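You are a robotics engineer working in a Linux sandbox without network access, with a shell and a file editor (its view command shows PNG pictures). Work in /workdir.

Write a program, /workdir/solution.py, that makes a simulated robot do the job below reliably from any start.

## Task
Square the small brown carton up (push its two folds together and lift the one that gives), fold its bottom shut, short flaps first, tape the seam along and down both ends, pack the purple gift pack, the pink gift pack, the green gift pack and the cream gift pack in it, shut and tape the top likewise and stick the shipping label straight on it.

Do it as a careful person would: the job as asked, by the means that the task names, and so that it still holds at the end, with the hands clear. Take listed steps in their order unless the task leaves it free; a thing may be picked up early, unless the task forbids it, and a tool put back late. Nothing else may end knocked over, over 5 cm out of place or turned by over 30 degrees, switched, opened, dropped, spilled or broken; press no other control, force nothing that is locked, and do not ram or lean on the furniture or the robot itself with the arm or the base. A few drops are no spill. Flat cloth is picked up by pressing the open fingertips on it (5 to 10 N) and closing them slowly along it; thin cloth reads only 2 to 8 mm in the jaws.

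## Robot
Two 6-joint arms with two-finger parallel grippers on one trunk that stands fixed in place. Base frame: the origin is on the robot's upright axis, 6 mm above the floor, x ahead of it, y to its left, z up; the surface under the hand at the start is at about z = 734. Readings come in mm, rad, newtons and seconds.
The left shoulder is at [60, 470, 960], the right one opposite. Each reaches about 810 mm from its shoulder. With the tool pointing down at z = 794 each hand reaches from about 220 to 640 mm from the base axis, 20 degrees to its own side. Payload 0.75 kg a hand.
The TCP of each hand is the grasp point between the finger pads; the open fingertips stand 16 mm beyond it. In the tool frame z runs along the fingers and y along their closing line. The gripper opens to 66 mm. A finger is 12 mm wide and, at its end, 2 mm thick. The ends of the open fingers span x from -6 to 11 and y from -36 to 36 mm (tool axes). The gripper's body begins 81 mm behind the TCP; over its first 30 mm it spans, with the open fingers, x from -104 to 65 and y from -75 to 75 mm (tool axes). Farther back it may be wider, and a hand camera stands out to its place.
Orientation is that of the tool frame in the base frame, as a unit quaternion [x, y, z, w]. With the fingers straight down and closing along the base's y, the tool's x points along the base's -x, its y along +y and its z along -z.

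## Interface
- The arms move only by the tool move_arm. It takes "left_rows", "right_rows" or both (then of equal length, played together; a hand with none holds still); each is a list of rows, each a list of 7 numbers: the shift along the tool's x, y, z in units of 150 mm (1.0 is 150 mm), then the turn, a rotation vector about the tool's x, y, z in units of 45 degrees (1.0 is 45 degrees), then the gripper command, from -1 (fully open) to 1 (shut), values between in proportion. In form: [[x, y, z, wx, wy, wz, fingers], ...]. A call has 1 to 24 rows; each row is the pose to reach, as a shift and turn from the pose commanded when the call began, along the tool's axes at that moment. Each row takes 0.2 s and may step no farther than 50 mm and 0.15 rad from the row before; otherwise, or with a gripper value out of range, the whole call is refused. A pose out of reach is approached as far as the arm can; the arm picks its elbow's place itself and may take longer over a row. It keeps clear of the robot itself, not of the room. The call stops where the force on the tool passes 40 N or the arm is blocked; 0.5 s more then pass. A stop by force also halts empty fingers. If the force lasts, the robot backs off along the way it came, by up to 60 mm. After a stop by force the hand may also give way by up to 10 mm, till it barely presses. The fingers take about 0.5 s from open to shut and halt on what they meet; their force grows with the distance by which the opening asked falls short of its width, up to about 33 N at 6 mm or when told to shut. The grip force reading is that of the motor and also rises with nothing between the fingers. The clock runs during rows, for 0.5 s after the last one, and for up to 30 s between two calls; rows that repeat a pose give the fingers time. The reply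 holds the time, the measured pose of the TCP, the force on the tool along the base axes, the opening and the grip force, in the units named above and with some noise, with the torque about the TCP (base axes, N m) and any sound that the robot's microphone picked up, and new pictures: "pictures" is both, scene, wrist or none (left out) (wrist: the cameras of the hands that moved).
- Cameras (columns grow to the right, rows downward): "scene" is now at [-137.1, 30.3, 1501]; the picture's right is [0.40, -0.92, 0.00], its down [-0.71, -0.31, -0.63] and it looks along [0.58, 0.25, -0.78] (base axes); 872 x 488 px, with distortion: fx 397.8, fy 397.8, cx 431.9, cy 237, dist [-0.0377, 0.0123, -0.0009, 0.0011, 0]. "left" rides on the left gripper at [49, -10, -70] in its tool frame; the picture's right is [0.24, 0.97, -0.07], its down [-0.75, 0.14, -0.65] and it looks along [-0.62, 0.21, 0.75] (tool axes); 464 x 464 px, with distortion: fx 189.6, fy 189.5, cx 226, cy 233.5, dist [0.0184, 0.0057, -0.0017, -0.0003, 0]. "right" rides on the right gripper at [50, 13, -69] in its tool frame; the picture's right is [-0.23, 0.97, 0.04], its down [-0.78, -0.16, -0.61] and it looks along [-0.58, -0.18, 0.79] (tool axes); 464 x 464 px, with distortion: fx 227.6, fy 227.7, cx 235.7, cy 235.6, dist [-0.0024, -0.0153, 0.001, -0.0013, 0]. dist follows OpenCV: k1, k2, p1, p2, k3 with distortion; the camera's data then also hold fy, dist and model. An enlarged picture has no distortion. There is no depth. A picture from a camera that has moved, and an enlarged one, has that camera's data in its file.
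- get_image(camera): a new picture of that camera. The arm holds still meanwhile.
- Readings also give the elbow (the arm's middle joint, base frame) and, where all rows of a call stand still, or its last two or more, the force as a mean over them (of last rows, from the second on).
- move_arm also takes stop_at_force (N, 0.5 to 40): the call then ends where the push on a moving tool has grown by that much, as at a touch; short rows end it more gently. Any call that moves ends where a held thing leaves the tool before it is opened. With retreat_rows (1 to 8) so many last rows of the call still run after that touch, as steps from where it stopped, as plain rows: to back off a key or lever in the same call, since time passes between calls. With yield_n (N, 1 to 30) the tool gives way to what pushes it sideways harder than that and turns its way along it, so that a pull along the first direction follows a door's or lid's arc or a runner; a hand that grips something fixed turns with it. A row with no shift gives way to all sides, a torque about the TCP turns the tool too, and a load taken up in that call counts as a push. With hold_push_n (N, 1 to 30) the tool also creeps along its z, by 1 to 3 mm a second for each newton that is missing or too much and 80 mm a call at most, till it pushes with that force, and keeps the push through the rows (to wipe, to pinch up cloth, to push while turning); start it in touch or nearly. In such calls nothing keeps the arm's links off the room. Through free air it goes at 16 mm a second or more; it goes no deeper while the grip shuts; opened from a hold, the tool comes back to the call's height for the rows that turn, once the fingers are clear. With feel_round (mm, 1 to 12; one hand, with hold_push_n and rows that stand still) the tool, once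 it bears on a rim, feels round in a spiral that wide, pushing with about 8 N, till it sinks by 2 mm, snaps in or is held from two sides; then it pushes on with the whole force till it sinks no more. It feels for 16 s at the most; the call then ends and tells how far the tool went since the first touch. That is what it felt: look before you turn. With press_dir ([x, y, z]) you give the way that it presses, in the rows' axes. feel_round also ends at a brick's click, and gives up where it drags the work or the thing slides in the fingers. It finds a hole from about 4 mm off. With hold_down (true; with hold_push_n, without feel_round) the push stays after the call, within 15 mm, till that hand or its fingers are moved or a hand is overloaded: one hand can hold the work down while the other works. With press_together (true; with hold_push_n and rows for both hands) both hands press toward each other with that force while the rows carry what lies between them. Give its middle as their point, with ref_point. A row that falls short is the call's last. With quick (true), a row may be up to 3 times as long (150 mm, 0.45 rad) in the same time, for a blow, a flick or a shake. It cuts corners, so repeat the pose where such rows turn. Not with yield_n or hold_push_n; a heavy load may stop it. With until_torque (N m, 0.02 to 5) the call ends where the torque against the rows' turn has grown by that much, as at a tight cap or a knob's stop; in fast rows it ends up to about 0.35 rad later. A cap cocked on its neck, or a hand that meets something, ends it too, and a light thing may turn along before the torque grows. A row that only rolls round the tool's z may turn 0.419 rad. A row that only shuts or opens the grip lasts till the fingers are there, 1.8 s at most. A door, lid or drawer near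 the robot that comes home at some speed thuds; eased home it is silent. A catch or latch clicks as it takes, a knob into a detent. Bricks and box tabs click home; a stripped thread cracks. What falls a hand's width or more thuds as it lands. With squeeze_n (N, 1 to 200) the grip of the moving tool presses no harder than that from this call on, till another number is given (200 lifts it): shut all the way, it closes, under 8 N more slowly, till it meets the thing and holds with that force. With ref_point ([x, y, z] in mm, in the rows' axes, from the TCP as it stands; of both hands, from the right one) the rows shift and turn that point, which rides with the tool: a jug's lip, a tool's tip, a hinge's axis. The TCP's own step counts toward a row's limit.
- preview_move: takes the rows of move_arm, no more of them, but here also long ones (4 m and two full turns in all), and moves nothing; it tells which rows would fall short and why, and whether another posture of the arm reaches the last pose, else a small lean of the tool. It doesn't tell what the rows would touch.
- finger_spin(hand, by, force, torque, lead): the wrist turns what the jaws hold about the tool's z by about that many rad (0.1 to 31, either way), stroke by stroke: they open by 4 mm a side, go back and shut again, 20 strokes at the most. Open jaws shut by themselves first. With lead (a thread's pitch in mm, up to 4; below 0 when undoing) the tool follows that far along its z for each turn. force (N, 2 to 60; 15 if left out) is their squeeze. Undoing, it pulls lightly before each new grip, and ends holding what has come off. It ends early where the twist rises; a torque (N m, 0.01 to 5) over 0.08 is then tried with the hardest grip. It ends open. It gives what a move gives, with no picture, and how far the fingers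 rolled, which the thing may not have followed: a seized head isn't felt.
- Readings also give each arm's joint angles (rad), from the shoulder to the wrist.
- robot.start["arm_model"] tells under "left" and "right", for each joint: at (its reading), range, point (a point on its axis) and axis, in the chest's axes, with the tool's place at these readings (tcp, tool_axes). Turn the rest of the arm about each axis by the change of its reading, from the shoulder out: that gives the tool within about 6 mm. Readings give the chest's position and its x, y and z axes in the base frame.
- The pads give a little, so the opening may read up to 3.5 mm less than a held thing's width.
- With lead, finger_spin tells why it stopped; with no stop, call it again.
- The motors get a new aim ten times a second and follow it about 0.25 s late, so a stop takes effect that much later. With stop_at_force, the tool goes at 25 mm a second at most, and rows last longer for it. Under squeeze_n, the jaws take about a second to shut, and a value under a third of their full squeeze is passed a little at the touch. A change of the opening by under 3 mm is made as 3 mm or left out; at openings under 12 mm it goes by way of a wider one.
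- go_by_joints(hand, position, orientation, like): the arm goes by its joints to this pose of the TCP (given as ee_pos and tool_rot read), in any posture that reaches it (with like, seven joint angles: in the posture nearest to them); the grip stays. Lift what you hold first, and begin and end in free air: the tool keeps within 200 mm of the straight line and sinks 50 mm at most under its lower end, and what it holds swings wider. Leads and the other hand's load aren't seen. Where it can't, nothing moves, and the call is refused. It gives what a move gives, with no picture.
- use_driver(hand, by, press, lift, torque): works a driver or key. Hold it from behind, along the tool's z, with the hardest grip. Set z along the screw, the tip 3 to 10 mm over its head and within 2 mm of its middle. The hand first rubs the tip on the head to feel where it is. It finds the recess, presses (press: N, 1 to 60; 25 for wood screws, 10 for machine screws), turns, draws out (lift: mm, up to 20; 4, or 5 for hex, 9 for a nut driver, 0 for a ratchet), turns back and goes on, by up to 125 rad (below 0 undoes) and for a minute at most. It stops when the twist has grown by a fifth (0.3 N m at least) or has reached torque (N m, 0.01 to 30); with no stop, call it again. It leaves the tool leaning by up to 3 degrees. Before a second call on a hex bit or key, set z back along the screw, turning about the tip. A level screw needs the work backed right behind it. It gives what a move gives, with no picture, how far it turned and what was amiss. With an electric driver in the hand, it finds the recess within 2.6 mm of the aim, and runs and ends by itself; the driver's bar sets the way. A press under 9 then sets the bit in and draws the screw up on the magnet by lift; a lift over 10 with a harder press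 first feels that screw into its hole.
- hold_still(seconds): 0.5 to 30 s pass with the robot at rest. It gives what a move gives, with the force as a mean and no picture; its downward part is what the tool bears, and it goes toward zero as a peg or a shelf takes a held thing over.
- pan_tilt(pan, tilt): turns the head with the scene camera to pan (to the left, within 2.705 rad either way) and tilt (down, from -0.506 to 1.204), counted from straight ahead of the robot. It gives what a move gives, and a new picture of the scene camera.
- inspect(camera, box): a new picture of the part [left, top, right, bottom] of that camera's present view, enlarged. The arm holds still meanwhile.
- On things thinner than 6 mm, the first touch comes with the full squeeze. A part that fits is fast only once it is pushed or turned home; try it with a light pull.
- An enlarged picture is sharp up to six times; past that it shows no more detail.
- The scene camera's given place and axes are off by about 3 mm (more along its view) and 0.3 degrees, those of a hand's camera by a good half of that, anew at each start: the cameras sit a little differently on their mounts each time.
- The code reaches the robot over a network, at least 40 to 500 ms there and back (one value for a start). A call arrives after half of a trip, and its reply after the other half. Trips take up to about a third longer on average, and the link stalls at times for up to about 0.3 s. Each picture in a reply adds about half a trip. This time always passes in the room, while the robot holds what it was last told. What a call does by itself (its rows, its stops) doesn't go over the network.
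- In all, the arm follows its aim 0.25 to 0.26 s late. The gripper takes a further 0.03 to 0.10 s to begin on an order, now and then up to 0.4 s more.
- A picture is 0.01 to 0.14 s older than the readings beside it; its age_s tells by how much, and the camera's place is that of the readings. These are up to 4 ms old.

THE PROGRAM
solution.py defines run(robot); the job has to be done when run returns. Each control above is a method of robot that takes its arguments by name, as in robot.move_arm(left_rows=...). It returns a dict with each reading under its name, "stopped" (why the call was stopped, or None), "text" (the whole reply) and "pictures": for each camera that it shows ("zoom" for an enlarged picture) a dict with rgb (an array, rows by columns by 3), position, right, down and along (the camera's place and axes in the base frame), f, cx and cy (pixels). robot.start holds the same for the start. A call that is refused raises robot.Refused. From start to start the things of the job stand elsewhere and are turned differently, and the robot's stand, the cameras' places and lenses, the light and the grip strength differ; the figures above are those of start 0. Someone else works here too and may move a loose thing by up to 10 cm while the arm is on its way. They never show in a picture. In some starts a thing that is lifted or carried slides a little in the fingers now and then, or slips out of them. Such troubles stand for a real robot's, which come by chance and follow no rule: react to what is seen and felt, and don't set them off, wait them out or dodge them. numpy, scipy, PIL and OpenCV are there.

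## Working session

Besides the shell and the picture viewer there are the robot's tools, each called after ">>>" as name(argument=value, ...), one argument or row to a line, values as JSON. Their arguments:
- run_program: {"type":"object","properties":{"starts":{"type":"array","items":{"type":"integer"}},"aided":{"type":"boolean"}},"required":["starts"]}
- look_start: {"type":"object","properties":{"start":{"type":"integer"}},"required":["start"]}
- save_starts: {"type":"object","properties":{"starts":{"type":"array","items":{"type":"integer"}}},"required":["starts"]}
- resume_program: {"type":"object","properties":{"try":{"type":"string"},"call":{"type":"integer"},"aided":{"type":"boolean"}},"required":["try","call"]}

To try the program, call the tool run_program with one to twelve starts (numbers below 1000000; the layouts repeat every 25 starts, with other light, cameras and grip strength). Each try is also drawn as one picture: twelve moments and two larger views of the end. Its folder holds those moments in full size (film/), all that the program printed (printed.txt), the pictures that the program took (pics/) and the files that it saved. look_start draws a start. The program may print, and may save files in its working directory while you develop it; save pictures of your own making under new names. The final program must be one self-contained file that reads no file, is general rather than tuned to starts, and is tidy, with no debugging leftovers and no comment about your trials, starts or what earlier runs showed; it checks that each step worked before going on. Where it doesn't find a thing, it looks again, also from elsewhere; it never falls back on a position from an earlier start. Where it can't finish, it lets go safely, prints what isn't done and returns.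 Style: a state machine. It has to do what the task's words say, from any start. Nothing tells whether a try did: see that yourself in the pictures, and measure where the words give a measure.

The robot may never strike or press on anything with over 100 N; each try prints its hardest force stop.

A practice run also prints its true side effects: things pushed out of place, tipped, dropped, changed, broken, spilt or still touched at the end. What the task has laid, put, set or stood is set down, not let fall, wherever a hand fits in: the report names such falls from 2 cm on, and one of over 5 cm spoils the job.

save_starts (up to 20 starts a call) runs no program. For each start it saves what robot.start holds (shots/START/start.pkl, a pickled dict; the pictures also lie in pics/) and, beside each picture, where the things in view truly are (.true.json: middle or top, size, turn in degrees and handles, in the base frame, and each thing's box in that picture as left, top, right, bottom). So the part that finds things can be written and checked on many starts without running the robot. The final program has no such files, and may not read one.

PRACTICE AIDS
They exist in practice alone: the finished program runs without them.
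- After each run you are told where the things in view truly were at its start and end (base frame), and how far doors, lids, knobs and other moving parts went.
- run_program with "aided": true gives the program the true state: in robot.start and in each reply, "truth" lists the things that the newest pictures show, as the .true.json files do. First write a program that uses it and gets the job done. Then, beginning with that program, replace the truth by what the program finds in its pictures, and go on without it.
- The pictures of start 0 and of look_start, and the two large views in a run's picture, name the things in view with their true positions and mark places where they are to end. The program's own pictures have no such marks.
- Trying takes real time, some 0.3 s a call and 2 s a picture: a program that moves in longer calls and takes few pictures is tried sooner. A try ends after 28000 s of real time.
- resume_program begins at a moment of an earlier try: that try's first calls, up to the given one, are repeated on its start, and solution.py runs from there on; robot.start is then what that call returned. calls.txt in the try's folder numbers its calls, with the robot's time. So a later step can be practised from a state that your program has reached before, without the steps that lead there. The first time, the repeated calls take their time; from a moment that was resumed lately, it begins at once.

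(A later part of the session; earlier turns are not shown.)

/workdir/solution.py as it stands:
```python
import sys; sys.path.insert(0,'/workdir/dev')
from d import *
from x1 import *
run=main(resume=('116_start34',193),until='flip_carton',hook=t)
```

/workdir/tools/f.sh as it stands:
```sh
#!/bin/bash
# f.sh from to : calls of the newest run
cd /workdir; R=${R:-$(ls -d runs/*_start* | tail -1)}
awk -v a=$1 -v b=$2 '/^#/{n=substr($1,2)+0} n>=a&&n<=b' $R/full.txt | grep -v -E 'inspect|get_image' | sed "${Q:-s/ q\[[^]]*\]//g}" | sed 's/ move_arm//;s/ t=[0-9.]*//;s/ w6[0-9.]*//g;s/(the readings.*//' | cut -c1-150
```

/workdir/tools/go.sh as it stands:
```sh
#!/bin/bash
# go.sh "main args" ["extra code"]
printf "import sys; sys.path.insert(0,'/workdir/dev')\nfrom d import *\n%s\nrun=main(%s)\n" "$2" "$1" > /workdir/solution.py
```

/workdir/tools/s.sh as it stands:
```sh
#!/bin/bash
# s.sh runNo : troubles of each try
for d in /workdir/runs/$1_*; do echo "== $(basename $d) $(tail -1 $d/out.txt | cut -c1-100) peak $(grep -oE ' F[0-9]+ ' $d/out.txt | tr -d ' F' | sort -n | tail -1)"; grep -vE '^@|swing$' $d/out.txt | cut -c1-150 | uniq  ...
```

```bash
cd /workdir && tail -12 runs/116_start34/out.txt | cut -c1-170; R=runs/116_start34 tools/f.sh 431 451 | cut -c1-90 | head -22; grep -A1 askew runs/116_start36/out.txt | cut -c1-170; grep 'take_gun F' runs/116_start36/out.txt | head -1| cut -c1-170; tools/go.sh ""
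```

```text
   #418 L526 !! stopped in row 11 (right hand): the held thing left the tool
take_gun: stopped in row 11 (right hand): the held thing left the tool
   #421 swing
@406 take_gun F16 1s #407C0.71 #409g0.79 #410S0.80 #414S0.90[3,3,0]
   #428 swing
@422 take_gun F9 1s #423C0.70 #425g0.79 #426S0.78 #430S0.89[4,2,0] #436H0.85[-1,-1,-4][1,4,-1]rollerErr[1,2,1] #437B-4,0.90
lay_tape: the tape did not take
   #447 L600 !! stopped in row 6 (right hand): the held thing left the tool
letting go: stopped in row 6 (right hand): the held thing left the tool
   #450 swing
@437 lay_tape F12 0s
@451 END ['shut and tape its bottom']
#431 L518 r p[403,-371,778] F[-4,-1,2] w50.2 s0
#432 L519 r p[407,-370,780] F[-4,0,0] w50.2 s0
#433 L520 r p[407,-370,780] F[-2,0,0] w22.6 s22
#434 L526 r p[411,-414,920] F[0,0,-9] w21.8 s22
#435 L536 r p[459,-219,1159] F[8,1,-4] w21.8 s22
#438 L556 r p[543,-97,1067] F[1,-1,-2] w21.8 s22
#439 L556 r p[509,-81,1067] F[-6,-4,-4] w21.8 s22
#440 L556 r p[478,-68,1107] F[9,4,-4] w21.8 s22
#441 L556 r p[534,-159,1148] F[6,3,-5] w21.8 s22
#442 L556 r p[543,-98,1063] F[0,-1,-1] w21.8 s22
#443 L556 r p[510,-82,1068] F[-4,-4,-3] w22.6 s22
#444 L556 r p[479,-69,1107] F[11,3,-5] w22.6 s22
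#445 L556 r p[534,-159,1150] F[9,3,-4] w21.8 s22
#446 L599 r p[407,-407,922] F[1,-1,-2] w21.8 s22
#447 L600 r p[409,-405,887] F[0,0,0] w0.0 s16
   !! ['stopped in row 6 (right hand): the held thing left the tool; the commanded pose is
#448 L56 r p[414,-447,941] F[0,1,-3] w0.0 s16
#449 L57 r p[591,-526,1110] F[7,-2,0] w0.0 s16
#450 L57 go_by_joints r p[558,-588,1112] F[5,-1,-1] w0.0 s17
#451 L57 r p[284,-471,1077] F[5,-2,2] w0.0 s16
take_gun: the tape gun sits askew in the hand
   #255 swing
@231 take_gun F18 2s #232C0.72 #234g0.79 #235S0.85 #239S0.88[4,2,0] #246H0.87[3,0,0][1,9,-1]rollerErr[5,2,0]
```

>>> run_program(
  starts=[32,34,35,36,29,50,51,52],
  aided=false,
)

```text
start 32: the program ran to its end; ended at 1002 s after 499 calls; force stops 0; side effects: none; picture: runs/121_start32/film.png
truly, at the start (base frame, mm): small brown carton middle [364.0, 170.0, 742.0], turned -86.0 degrees; purple gift pack middle [247.0, 386.0, 759.0], turned -74.0 degrees; small brown carton inside top [319.0, 167.0, 829.0], turned -86.0 degrees; pink gift pack middle [539.0, 482.0, 759.0], turned 85.0 degrees; green gift pack middle [560.0, 296.0, 759.0], turned -101.0 degrees; cream gift pack middle [409.0, 393.0, 759.0], turned -30.0 degrees; shipping label middle [624.0, -118.0, 816.0], turned -86.0 degrees; small brown carton back bottom flap middle [282.0, -6.0, 752.0], turned to 0.0 degrees (shut 90.0, open 0.0); small brown carton back wall middle [375.0, 0.0, 752.0], turned to 178.0 degrees (shut 90.0, open 0.0); small brown carton front bottom flap middle [270.0, 163.0, 742.0], turned to 0.0 degrees (shut 90.0, open 0.0); small brown carton back top flap middle [469.0, 7.0, 752.0], turned to 0.0 degrees (shut 90.0, open 0.0); small brown carton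 left bottom flap middle [272.0, 198.0, 749.0], turned to 0.0 degrees (shut 90.0, open 0.0); small brown carton left wall middle [361.0, 205.0, 749.0], turned to 2.0 degrees (shut 90.0, open 0.0); small brown carton front top flap middle [457.0, 176.0, 742.0], turned to 0.0 degrees (shut 90.0, open 0.0); small brown carton left top flap middle [451.0, 211.0, 749.0], turned to 0.0 degrees (shut 90.0, open 0.0); pink ribbon reel middle [642.0, 483.0, 751.0], turned -82.0 degrees
truly, at the end (base frame, mm): small brown carton middle [394.0, 0.0, 793.0], turned -176.0 degrees; purple gift pack middle [325.0, 80.0, 766.0], turned -86.0 degrees; small brown carton inside top [388.0, 86.0, 748.0], turned -176.0 degrees; green gift pack middle [318.0, 92.0, 802.0], turned -87.0 degrees; cream gift pack middle [383.0, 95.0, 799.0], turned -89.0 degrees; shipping label middle [385.0, 48.0, 846.0], turned -87.0 degrees; red tape gun middle [432.0, -281.0, 769.0], turned 29.0 degrees; white liner pad middle [516.0, -587.0, 753.0], turned -80.0 degrees; small brown carton back wall middle [384.0, 173.0, 793.0], turned to 89.6 degrees (shut 90.0, open 0.0); small brown carton back top flap middle [387.0, 130.0, 843.0], turned to 90.0 degrees (shut 90.0, open 0.0)
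truly, parts that move: small brown carton back bottom flap turns from 90 (shut) to 0 (open) degrees: 0 at the start, 0 to 90.2 on the way, 90 at the end; small brown carton back wall turns from 90 (shut) to 0 (open) degrees: 178 at the start, 47.5 to 178 on the way, 89.6 at the end; small brown carton front bottom flap turns from 90 (shut) to 0 (open) degrees: 0 at the start, 0 to 90.4 on the way, 90 at the end; small brown carton back top flap turns from 90 (shut) to 0 (open) degrees: 0 at the start, -47.9 to 90.1 on the way, 90 at the end; small brown carton left bottom flap turns from 90 (shut) to 0 (open) degrees: 0 at the start, -0.5 to 162.5 on the way, 89.7 at the end; small brown carton left wall turns from 90 (shut) to 0 (open) degrees: 2 at the start, 2 to 132.5 on the way, 90.4 at the end; small brown carton front top flap turns from 90 (shut) to 0 (open) degrees: 0 at the start, -48.5 to 90.3 on the way, 90.1 at the end; small brown carton left top flap turns from 90 (shut) to 0 (open) degrees: 0 at the start, 0 to 158.2 on the way, 89.8 at the end

start 34: the program ran to its end; ended at 1044 s after 510 calls; force stops 0; side effects: none; picture: runs/121_start34/film.png
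truly, at the start (base frame, mm): small brown carton middle [338.0, 129.0, 751.0], turned -91.0 degrees; purple gift pack middle [581.0, 420.0, 769.0], turned -73.0 degrees; small brown carton inside top [294.0, 130.0, 838.0], turned -91.0 degrees; pink gift pack middle [377.0, 424.0, 769.0], turned -78.0 degrees; green gift pack middle [467.0, 422.0, 769.0], turned -95.0 degrees; cream gift pack middle [271.0, 407.0, 769.0], turned 70.0 degrees; shipping label middle [648.0, -127.0, 825.0], turned -83.0 degrees; small brown carton back wall middle [335.0, -41.0, 761.0], turned to 178.0 degrees (shut 90.0, open 0.0); small brown carton back bottom flap middle [241.0, -39.0, 761.0], turned to 0.0 degrees (shut 90.0, open 0.0); small brown carton front bottom flap middle [244.0, 131.0, 751.0], turned to 0.0 degrees (shut 90.0, open 0.0); small brown carton left bottom flap middle [249.0, 166.0, 758.0], turned to 0.0 degrees (shut 90.0, open 0.0); small brown carton left wall middle [339.0, 164.0, 758.0], turned to 2.0 degrees (shut 90.0, open 0.0); small brown carton back top flap middle [429.0, -43.0, 761.0], turned to 0.0 degrees (shut 90.0, open 0.0); small brown carton front top flap middle [432.0, 127.0, 751.0], turned to 0.0 degrees (shut 90.0, open 0.0); small brown carton left top flap middle [429.0, 162.0, 758.0], turned to 0.0 degrees (shut 90.0, open 0.0); red tape gun middle [435.0, -340.0, 779.0], turned 10.0 degrees
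truly, at the end (base frame, mm): small brown carton middle [396.0, -9.0, 802.0], turned -177.0 degrees; purple gift pack middle [330.0, 77.0, 776.0], turned -88.0 degrees; small brown carton inside top [390.0, 78.0, 757.0], turned -177.0 degrees; pink gift pack middle [392.0, 80.0, 772.0], turned -86.0 degrees; green gift pack middle [322.0, 71.0, 813.0], turned -88.0 degrees; cream gift pack middle [384.0, 76.0, 810.0], turned 95.0 degrees; shipping label middle [395.0, 43.0, 855.0], turned -86.0 degrees; red tape gun middle [445.0, -340.0, 779.0], turned 9.0 degrees; small brown carton back wall middle [387.0, 165.0, 802.0], turned to 89.3 degrees (shut 90.0, open 0.0); small brown carton back top flap middle [390.0, 122.0, 853.0], turned to 90.0 degrees (shut 90.0, open 0.0); white liner pad middle [528.0, -599.0, 763.0], turned -82.0 degrees
truly, parts that move: small brown carton back wall turns from 90 (shut) to 0 (open) degrees: 178 at the start, 46.7 to 178 on the way, 89.3 at the end; small brown carton back bottom flap turns from 90 (shut) to 0 (open) degrees: 0 at the start, 0 to 90.3 on the way, 90 at the end; small brown carton front bottom flap turns from 90 (shut) to 0 (open) degrees: 0 at the start, 0 to 90.4 on the way, 90 at the end; small brown carton left bottom flap turns from 90 (shut) to 0 (open) degrees: 0 at the start, -2.4 to 163.4 on the way, 89.7 at the end; small brown carton left wall turns from 90 (shut) to 0 (open) degrees: 2 at the start, 2 to 133.3 on the way, 90.7 at the end; small brown carton back top flap turns from 90 (shut) to 0 (open) degrees: 0 at the start, -47.9 to 90.1 on the way, 90 at the end; small brown carton front top flap turns from 90 (shut) to 0 (open) degrees: 0 at the start, -48.1 to 90.3 on the way, 90.1 at the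 end; small brown carton left top flap turns from 90 (shut) to 0 (open) degrees: 0 at the start, 0 to 156.3 on the way, 89.8 at the end

start 35: the program ran to its end; ended at 1023 s after 504 calls; force stops 0; side effects: none; picture: runs/121_start35/film.png
truly, at the start (base frame, mm): small brown carton middle [459.0, 102.0, 746.0], turned -90.0 degrees; purple gift pack middle [666.0, 204.0, 762.0], turned -91.0 degrees; small brown carton inside top [415.0, 101.0, 833.0], turned -90.0 degrees; pink gift pack middle [570.0, 388.0, 762.0], turned -126.0 degrees; green gift pack middle [426.0, 408.0, 762.0], turned -95.0 degrees; cream gift pack middle [287.0, 374.0, 762.0], turned -97.0 degrees; shipping label middle [648.0, -204.0, 819.0], turned -91.0 degrees; small brown carton back bottom flap middle [367.0, -69.0, 756.0], turned to 0.0 degrees (shut 90.0, open 0.0); small brown carton front bottom flap middle [366.0, 101.0, 746.0], turned to 0.0 degrees (shut 90.0, open 0.0); small brown carton back wall middle [461.0, -68.0, 756.0], turned to 178.0 degrees (shut 90.0, open 0.0); small brown carton left bottom flap middle [369.0, 136.0, 753.0], turned to 0.0 degrees (shut 90.0, open 0.0); small brown carton left wall middle [459.0, 137.0, 753.0], turned to 2.0 degrees (shut 90.0, open 0.0); small brown carton back top flap middle [555.0, -67.0, 756.0], turned to 0.0 degrees (shut 90.0, open 0.0); small brown carton front top flap middle [553.0, 102.0, 746.0], turned to 0.0 degrees (shut 90.0, open 0.0); small brown carton left top flap middle [549.0, 137.0, 753.0], turned to 0.0 degrees (shut 90.0, open 0.0); red tape gun middle [430.0, -260.0, 773.0], turned -1.0 degrees
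truly, at the end (base frame, mm): small brown carton middle [391.0, 0.0, 797.0], turned -175.0 degrees; purple gift pack middle [320.0, 78.0, 769.0], turned -83.0 degrees; green gift pack middle [312.0, 81.0, 804.0], turned -85.0 degrees; cream gift pack middle [377.0, 86.0, 801.0], turned -85.0 degrees; shipping label middle [384.0, 47.0, 850.0], turned -85.0 degrees; red tape gun middle [438.0, -264.0, 773.0], turned -3.0 degrees; white liner pad middle [475.0, -635.0, 758.0], turned -88.0 degrees; small brown carton back wall middle [374.0, 173.0, 797.0], turned to 90.5 degrees (shut 90.0, open 0.0); small brown carton back top flap middle [378.0, 130.0, 847.0], turned to 90.2 degrees (shut 90.0, open 0.0)
truly, parts that move: small brown carton back bottom flap turns from 90 (shut) to 0 (open) degrees: 0 at the start, 0 to 90.3 on the way, 90 at the end; small brown carton front bottom flap turns from 90 (shut) to 0 (open) degrees: 0 at the start, -0.6 to 90.4 on the way, 90 at the end; small brown carton back wall turns from 90 (shut) to 0 (open) degrees: 178 at the start, 46.6 to 178 on the way, 90.5 at the end; small brown carton left bottom flap turns from 90 (shut) to 0 (open) degrees: 0 at the start, 0 to 164.3 on the way, 90 at the end; small brown carton left wall turns from 90 (shut) to 0 (open) degrees: 2 at the start, 2 to 133.3 on the way, 89.5 at the end; small brown carton back top flap turns from 90 (shut) to 0 (open) degrees: 0 at the start, -32.5 to 90.3 on the way, 90.2 at the end; small brown carton front top flap turns from 90 (shut) to 0 (open) degrees: 0 at the start, -31.9 to 90.3 on the way, 90.2 at the end; small brown carton left top flap turns from 90 (shut) to 0 (open) degrees: 0 at the start, 0 to 160.9 on the way, 89.9 at the end

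start 36: the program ran to its end; ended at 1071 s after 544 calls; force stops 1, the hardest at 47 N; side effects: none; picture: runs/121_start36/film.png
truly, at the start (base frame, mm): small brown carton middle [387.0, 170.0, 746.0], turned -61.0 degrees; purple gift pack middle [467.0, 467.0, 763.0], turned 86.0 degrees; small brown carton inside top [347.0, 149.0, 833.0], turned -61.0 degrees; pink gift pack middle [399.0, 444.0, 763.0], turned -90.0 degrees; green gift pack middle [555.0, 512.0, 763.0], turned -95.0 degrees; cream gift pack middle [280.0, 416.0, 763.0], turned -89.0 degrees; shipping label middle [622.0, -161.0, 820.0], turned -95.0 degrees; small brown carton back bottom flap middle [386.0, -24.0, 756.0], turned to 0.0 degrees (shut 90.0, open 0.0); small brown carton front bottom flap middle [304.0, 125.0, 746.0], turned to 0.0 degrees (shut 90.0, open 0.0); small brown carton left bottom flap middle [291.0, 158.0, 753.0], turned to 0.0 degrees (shut 90.0, open 0.0); small brown carton back wall middle [468.0, 21.0, 756.0], turned to 178.0 degrees (shut 90.0, open 0.0); small brown carton left wall middle [370.0, 201.0, 753.0], turned to 2.0 degrees (shut 90.0, open 0.0); small brown carton back top flap middle [550.0, 66.0, 756.0], turned to 0.0 degrees (shut 90.0, open 0.0); small brown carton front top flap middle [469.0, 215.0, 746.0], turned to 0.0 degrees (shut 90.0, open 0.0); small brown carton left top flap middle [449.0, 244.0, 753.0], turned to 0.0 degrees (shut 90.0, open 0.0); red tape gun middle [392.0, -271.0, 774.0], turned -13.0 degrees
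truly, at the end (base frame, mm): small brown carton middle [394.0, -3.0, 797.0], turned -175.0 degrees; purple gift pack middle [324.0, 77.0, 770.0], turned 95.0 degrees; pink gift pack middle [384.0, 85.0, 767.0], turned -85.0 degrees; green gift pack middle [312.0, 82.0, 807.0], turned -85.0 degrees; cream gift pack middle [376.0, 88.0, 803.0], turned -85.0 degrees; shipping label middle [389.0, 44.0, 850.0], turned -85.0 degrees; red tape gun middle [401.0, -277.0, 774.0], turned -15.0 degrees; white liner pad middle [480.0, -590.0, 757.0], turned -85.0 degrees; small brown carton back wall middle [378.0, 170.0, 797.0], turned to 90.3 degrees (shut 90.0, open 0.0); small brown carton back top flap middle [381.0, 127.0, 848.0], turned to 90.2 degrees (shut 90.0, open 0.0); grey tray blank fourth wall middle [428.0, -735.0, 753.0], turned to 24.5 degrees (shut 90.0, open 0.0)
truly, parts that move: small brown carton back bottom flap turns from 90 (shut) to 0 (open) degrees: 0 at the start, 0 to 90.4 on the way, 90 at the end; small brown carton front bottom flap turns from 90 (shut) to 0 (open) degrees: 0 at the start, -0.1 to 90.4 on the way, 90 at the end; small brown carton left bottom flap turns from 90 (shut) to 0 (open) degrees: 0 at the start, -1.6 to 163.4 on the way, 89.7 at the end; small brown carton back wall turns from 90 (shut) to 0 (open) degrees: 178 at the start, 46.1 to 178 on the way, 90.3 at the end; small brown carton left wall turns from 90 (shut) to 0 (open) degrees: 2 at the start, 2 to 133.9 on the way, 89.7 at the end; small brown carton back top flap turns from 90 (shut) to 0 (open) degrees: 0 at the start, -32.8 to 90.3 on the way, 90.2 at the end; small brown carton front top flap turns from 90 (shut) to 0 (open) degrees: 0 at the start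, -33.1 to 90.3 on the way, 90.2 at the end; small brown carton left top flap turns from 90 (shut) to 0 (open) degrees: 0 at the start, 0 to 160.6 on the way, 89.9 at the end

start 29: the program ran to its end; ended at 650 s after 354 calls; force stops 0; side effects: pack green was dropped, not set down; picture: runs/121_start29/film.png
truly, at the start (base frame, mm): small brown carton middle [349.0, 58.0, 746.0], turned -74.0 degrees; purple gift pack middle [294.0, 342.0, 760.0], turned -81.0 degrees; small brown carton inside top [306.0, 46.0, 833.0], turned -74.0 degrees; pink gift pack middle [384.0, 307.0, 760.0], turned -93.0 degrees; green gift pack middle [513.0, 172.0, 760.0], turned -79.0 degrees; cream gift pack middle [592.0, 333.0, 760.0], turned -57.0 degrees; shipping label middle [596.0, -272.0, 819.0], turned -73.0 degrees; small brown carton back wall middle [396.0, -105.0, 756.0], turned to 178.0 degrees (shut 90.0, open 0.0); small brown carton back bottom flap middle [306.0, -131.0, 756.0], turned to 0.0 degrees (shut 90.0, open 0.0); small brown carton front bottom flap middle [259.0, 32.0, 746.0], turned to 0.0 degrees (shut 90.0, open 0.0); small brown carton left wall middle [339.0, 92.0, 753.0], turned to 2.0 degrees (shut 90.0, open 0.0); small brown carton back top flap middle [486.0, -79.0, 756.0], turned to 0.0 degrees (shut 90.0, open 0.0); small brown carton left bottom flap middle [253.0, 67.0, 753.0], turned to 0.0 degrees (shut 90.0, open 0.0); small brown carton front top flap middle [439.0, 84.0, 746.0], turned to 0.0 degrees (shut 90.0, open 0.0); small brown carton left top flap middle [425.0, 117.0, 753.0], turned to 0.0 degrees (shut 90.0, open 0.0); red tape gun middle [354.0, -353.0, 773.0], turned 61.0 degrees
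truly, at the end (base frame, mm): small brown carton middle [352.0, -102.0, 881.0], turned -27.0 degrees; purple gift pack middle [294.0, 344.0, 760.0], turned -82.0 degrees; small brown carton inside top [390.0, -24.0, 925.0], turned -27.0 degrees; pink gift pack middle [405.0, 437.0, 760.0], turned 91.0 degrees; green gift pack middle [520.0, 342.0, 760.0], turned -78.0 degrees; cream gift pack middle [593.0, 332.0, 760.0], turned -57.0 degrees; shipping label middle [596.0, -272.0, 819.0], turned -73.0 degrees; red tape gun middle [357.0, -346.0, 773.0], turned 64.0 degrees; white liner pad middle [401.0, -710.0, 758.0], turned -90.0 degrees; small brown carton front bottom flap middle [371.0, -63.0, 931.0], turned to 90.3 degrees (shut 90.0, open 0.0)
truly, parts that move: small brown carton back wall turns from 90 (shut) to 0 (open) degrees: 178 at the start, 45 to 178 on the way, 91.6 at the end; small brown carton back bottom flap turns from 90 (shut) to 0 (open) degrees: 0 at the start, 0 to 90 on the way, 90 at the end; small brown carton front bottom flap turns from 90 (shut) to 0 (open) degrees: 0 at the start, 0 to 90.4 on the way, 90.3 at the end; small brown carton left wall turns from 90 (shut) to 0 (open) degrees: 2 at the start, 2 to 135 on the way, 88.4 at the end; small brown carton back top flap turns from 90 (shut) to 0 (open) degrees: 0 at the start, -1.1 to 1.4 on the way, -0 at the end; small brown carton left bottom flap turns from 90 (shut) to 0 (open) degrees: 0 at the start, -1.2 to 163.2 on the way, 92.6 at the end; small brown carton front top flap turns from 90 (shut) to 0 (open) degrees: 0 at the start, 0 to 2.9 on the way, 1.7 at the end; small brown carton left top flap turns from 90 (shut) to 0 (open) degrees: 0 at the start, 0 to 0.3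 on the way, 0.3 at the end

start 50: the program ran to its end; ended at 1288 s after 524 calls; force stops 0; side effects: none; picture: runs/121_start50/film.png
truly, at the start (base frame, mm): small brown carton middle [398.0, 157.0, 735.0], turned -92.0 degrees; purple gift pack middle [483.0, 373.0, 751.0], turned -100.0 degrees; small brown carton inside top [354.0, 158.0, 822.0], turned -92.0 degrees; pink gift pack middle [607.0, 362.0, 751.0], turned -56.0 degrees; green gift pack middle [389.0, 376.0, 751.0], turned 70.0 degrees; cream gift pack middle [292.0, 419.0, 751.0], turned 89.0 degrees; shipping label middle [625.0, -158.0, 809.0], turned -92.0 degrees; small brown carton back bottom flap middle [297.0, -9.0, 745.0], turned to 0.0 degrees (shut 90.0, open 0.0); small brown carton back wall middle [391.0, -13.0, 745.0], turned to 178.0 degrees (shut 90.0, open 0.0); small brown carton front bottom flap middle [305.0, 161.0, 735.0], turned to 0.0 degrees (shut 90.0, open 0.0); small brown carton left bottom flap middle [310.0, 195.0, 742.0], turned to 0.0 degrees (shut 90.0, open 0.0); small brown carton left wall middle [400.0, 192.0, 742.0], turned to 2.0 degrees (shut 90.0, open 0.0); small brown carton back top flap middle [485.0, -17.0, 745.0], turned to 0.0 degrees (shut 90.0, open 0.0); small brown carton front top flap middle [492.0, 153.0, 735.0], turned to 0.0 degrees (shut 90.0, open 0.0); small brown carton left top flap middle [490.0, 188.0, 742.0], turned to 0.0 degrees (shut 90.0, open 0.0); red tape gun middle [396.0, -294.0, 763.0], turned 60.0 degrees
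truly, at the end (base frame, mm): small brown carton middle [389.0, 0.0, 786.0], turned -176.0 degrees; purple gift pack middle [324.0, 82.0, 758.0], turned -86.0 degrees; pink gift pack middle [386.0, 90.0, 754.0], turned -87.0 degrees; green gift pack middle [311.0, 78.0, 792.0], turned 95.0 degrees; cream gift pack middle [376.0, 86.0, 788.0], turned 94.0 degrees; shipping label middle [382.0, 51.0, 840.0], turned -85.0 degrees; red tape gun middle [400.0, -288.0, 763.0], turned 60.0 degrees; white liner pad middle [466.0, -612.0, 748.0], turned -86.0 degrees; small brown carton back wall middle [374.0, 173.0, 786.0], turned to 90.5 degrees (shut 90.0, open 0.0); small brown carton back top flap middle [378.0, 130.0, 837.0], turned to 89.7 degrees (shut 90.0, open 0.0)
truly, parts that move: small brown carton back bottom flap turns from 90 (shut) to 0 (open) degrees: 0 at the start, 0 to 90.1 on the way, 90 at the end; small brown carton back wall turns from 90 (shut) to 0 (open) degrees: 178 at the start, 45.2 to 178 on the way, 90.5 at the end; small brown carton front bottom flap turns from 90 (shut) to 0 (open) degrees: 0 at the start, 0 to 90.5 on the way, 90 at the end; small brown carton left bottom flap turns from 90 (shut) to 0 (open) degrees: 0 at the start, -1.1 to 161.6 on the way, 90.8 at the end; small brown carton left wall turns from 90 (shut) to 0 (open) degrees: 2 at the start, 2 to 134.8 on the way, 89.5 at the end; small brown carton back top flap turns from 90 (shut) to 0 (open) degrees: 0 at the start, -32.4 to 89.8 on the way, 89.7 at the end; small brown carton front top flap turns from 90 (shut) to 0 (open) degrees: 0 at the start, -32.2 to 90.3 on the way, 90.1 at the end; small brown carton left top flap turns from 90 (shut) to 0 (open)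 degrees: 0 at the start, 0 to 158.4 on the way, 89.9 at the end

start 51: the program ran to its end; ended at 719 s after 391 calls; force stops 0; side effects: none; picture: runs/121_start51/film.png
truly, at the start (base frame, mm): small brown carton middle [378.0, 60.0, 737.0], turned -99.0 degrees; purple gift pack middle [364.0, 347.0, 752.0], turned -127.0 degrees; small brown carton inside top [334.0, 67.0, 824.0], turned -99.0 degrees; pink gift pack middle [479.0, 327.0, 752.0], turned -82.0 degrees; green gift pack middle [597.0, 325.0, 752.0], turned -115.0 degrees; cream gift pack middle [710.0, 328.0, 752.0], turned -96.0 degrees; shipping label middle [672.0, -265.0, 811.0], turned -93.0 degrees; small brown carton back bottom flap middle [260.0, -94.0, 747.0], turned to 0.0 degrees (shut 90.0, open 0.0); small brown carton back wall middle [352.0, -108.0, 747.0], turned to 178.0 degrees (shut 90.0, open 0.0); small brown carton front bottom flap middle [285.0, 74.0, 737.0], turned to 0.0 degrees (shut 90.0, open 0.0); small brown carton back top flap middle [445.0, -122.0, 747.0], turned to 0.0 degrees (shut 90.0, open 0.0); small brown carton left bottom flap middle [294.0, 108.0, 744.0], turned to 0.0 degrees (shut 90.0, open 0.0); small brown carton left wall middle [383.0, 95.0, 744.0], turned to 2.0 degrees (shut 90.0, open 0.0); small brown carton front top flap middle [471.0, 46.0, 737.0], turned to 0.0 degrees (shut 90.0, open 0.0); small brown carton left top flap middle [472.0, 81.0, 744.0], turned to 0.0 degrees (shut 90.0, open 0.0)
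truly, at the end (base frame, mm): small brown carton middle [347.0, -62.0, 788.0], turned 155.0 degrees; purple gift pack middle [328.0, 41.0, 759.0], turned -114.0 degrees; small brown carton inside top [384.0, 16.0, 743.0], turned 155.0 degrees; pink gift pack middle [384.0, 17.0, 756.0], turned -115.0 degrees; green gift pack middle [322.0, 51.0, 792.0], turned -116.0 degrees; cream gift pack middle [739.0, 326.0, 752.0], turned -91.0 degrees; shipping label middle [672.0, -265.0, 811.0], turned -93.0 degrees; red tape gun middle [447.0, -440.0, 765.0], turned 3.0 degrees; small brown carton front top flap middle [339.0, -81.0, 877.0], turned to -28.0 degrees (shut 90.0, open 0.0); small brown carton back top flap middle [426.0, 115.0, 877.0], turned to -28.2 degrees (shut 90.0, open 0.0)
truly, parts that move: small brown carton back bottom flap turns from 90 (shut) to 0 (open) degrees: 0 at the start, 0 to 90.4 on the way, 90.3 at the end; small brown carton back wall turns from 90 (shut) to 0 (open) degrees: 178 at the start, 45.4 to 178 on the way, 91 at the end; small brown carton front bottom flap turns from 90 (shut) to 0 (open) degrees: 0 at the start, 0 to 90.4 on the way, 90.3 at the end; small brown carton back top flap turns from 90 (shut) to 0 (open) degrees: 0 at the start, -48.8 to 1.5 on the way, -28.2 at the end; small brown carton left bottom flap turns from 90 (shut) to 0 (open) degrees: 0 at the start, -1.5 to 163.8 on the way, 90 at the end; small brown carton left wall turns from 90 (shut) to 0 (open) degrees: 2 at the start, 2 to 134.6 on the way, 89 at the end; small brown carton front top flap turns from 90 (shut) to 0 (open) degrees: 0 at the start, -48.5 to 4 on the way, -28 at the end; small brown carton left top flap turns from 90 (shut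) to 0 (open) degrees: 0 at the start, 0 to 0 on the way, 0 at the end

start 52: the program ran to its end; ended at 1032 s after 536 calls; force stops 0; side effects: none; picture: runs/121_start52/film.png
truly, at the start (base frame, mm): small brown carton middle [434.0, 166.0, 733.0], turned -103.0 degrees; purple gift pack middle [564.0, 496.0, 749.0], turned -74.0 degrees; small brown carton inside top [391.0, 176.0, 819.0], turned -103.0 degrees; pink gift pack middle [241.0, 331.0, 749.0], turned 102.0 degrees; green gift pack middle [319.0, 455.0, 749.0], turned 98.0 degrees; cream gift pack middle [480.0, 399.0, 749.0], turned 46.0 degrees; shipping label middle [634.0, -121.0, 806.0], turned -81.0 degrees; small brown carton back bottom flap middle [306.0, 21.0, 743.0], turned to 0.0 degrees (shut 90.0, open 0.0); small brown carton back wall middle [397.0, 0.0, 743.0], turned to 178.0 degrees (shut 90.0, open 0.0); small brown carton back top flap middle [489.0, -20.0, 743.0], turned to 0.0 degrees (shut 90.0, open 0.0); small brown carton front bottom flap middle [343.0, 186.0, 733.0], turned to 0.0 degrees (shut 90.0, open 0.0); small brown carton left bottom flap middle [354.0, 220.0, 740.0], turned to 0.0 degrees (shut 90.0, open 0.0); small brown carton left wall middle [442.0, 200.0, 740.0], turned to 2.0 degrees (shut 90.0, open 0.0); small brown carton front top flap middle [526.0, 145.0, 733.0], turned to 0.0 degrees (shut 90.0, open 0.0); red tape gun middle [402.0, -305.0, 760.0], turned 57.0 degrees; small brown carton left top flap middle [530.0, 181.0, 740.0], turned to 0.0 degrees (shut 90.0, open 0.0)
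truly, at the end (base frame, mm): small brown carton middle [392.0, -3.0, 783.0], turned -175.0 degrees; purple gift pack middle [323.0, 82.0, 756.0], turned -88.0 degrees; pink gift pack middle [390.0, 89.0, 752.0], turned 95.0 degrees; green gift pack middle [314.0, 76.0, 791.0], turned 95.0 degrees; cream gift pack middle [378.0, 85.0, 787.0], turned 95.0 degrees; shipping label middle [385.0, 43.0, 836.0], turned -86.0 degrees; red tape gun middle [406.0, -303.0, 760.0], turned 57.0 degrees; white liner pad middle [500.0, -565.0, 744.0], turned -82.0 degrees; small brown carton back wall middle [376.0, 170.0, 783.0], turned to 90.3 degrees (shut 90.0, open 0.0); small brown carton back top flap middle [380.0, 127.0, 834.0], turned to 89.8 degrees (shut 90.0, open 0.0); grey tray blank fourth wall middle [454.0, -712.0, 739.0], turned to 24.5 degrees (shut 90.0, open 0.0)
truly, parts that move: small brown carton back bottom flap turns from 90 (shut) to 0 (open) degrees: 0 at the start, 0 to 90 on the way, 90 at the end; small brown carton back wall turns from 90 (shut) to 0 (open) degrees: 178 at the start, 46.5 to 178 on the way, 90.3 at the end; small brown carton back top flap turns from 90 (shut) to 0 (open) degrees: 0 at the start, -40.1 to 89.8 on the way, 89.8 at the end; small brown carton front bottom flap turns from 90 (shut) to 0 (open) degrees: 0 at the start, -0.3 to 90.4 on the way, 90 at the end; small brown carton left bottom flap turns from 90 (shut) to 0 (open) degrees: 0 at the start, -1.2 to 162.2 on the way, 89.7 at the end; small brown carton left wall turns from 90 (shut) to 0 (open) degrees: 2 at the start, 2 to 133.5 on the way, 89.7 at the end; small brown carton front top flap turns from 90 (shut) to 0 (open) degrees: 0 at the start, -40.1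 to 90.3 on the way, 90.1 at the end; small brown carton left top flap turns from 90 (shut) to 0 (open) degrees: 0 at the start, 0 to 160.6 on the way, 89.9 at the end
```

```bash
cd /workdir && cp -r src old/src_121 && tools/s.sh 121 && wc -l src/*.py
```

```text
== 121_start29 @354 END ['pack the purple gift pack'] peak 26
      1    #65 L777 !! heard: thud stopped in row 7 (left hand): the held thing left the tool
      1 letting go: stopped in row 7 (left hand): the held thing left the tool
      1 clear_packs: the green gift pack did not get out of the way
      1 take_gun: the tape gun sits askew in the hand
      1    #325 L663 !! right hand out of reach: row 4 (row 4: the arm would meet the robot's body; short by 19.0 mm and 0.0 rad)
      1 flip_carton: right hand out of reach, approached as far as the arm can: row 4 (row 4: the arm would meet the robot's body
      1 check_flipped: the carton has not turned over
      1    #344 L663 !! right hand out of reach: row 3 (row 3: the arm would meet the robot's body; short by 4.0 mm and 0.0 rad)
== 121_start32 @499 END [] peak 39
== 121_start34 @510 END [] peak 30
      1    #347 L732 !! stopped in row 7 (left hand): the held thing left the tool
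      1 pack_gift: stopped in row 7 (left hand): the held thing left the tool
== 121_start35 @504 END [] peak 33
== 121_start36 @544 END [] peak 34
      1    #91 L102 !! stopped in row 7 (right hand): the force on the tool passed its limit at 47 N 
      1 place_carton: stopped in row 7 (right hand): the force on the tool passed its limit at 47 N (the readings are from after the stop)
== 121_start50 @524 END [] peak 32
== 121_start51 @391 END ['pack the cream gift pack'] peak 33
      1 pack_gift: a thing is no longer where it was
      1    #358 L732 !! stopped in row 5 (left hand): the held thing left the tool
      1 pack_gift: stopped in row 5 (left hand): the held thing left the tool
      1 pack_gift: the cream gift pack is not between the fingers
      3 pack_gift: the left hand does not reach there
== 121_start52 @536 END [] peak 36
      1 pack_gift: a thing is no longer where it was
   169 src/a_geometry.py
   292 src/b_arms.py
   192 src/c_vision.py
   118 src/d_things.py
   250 src/e_finding.py
   125 src/f_bench.py
   860 src/g_job.py
  2006 total
```

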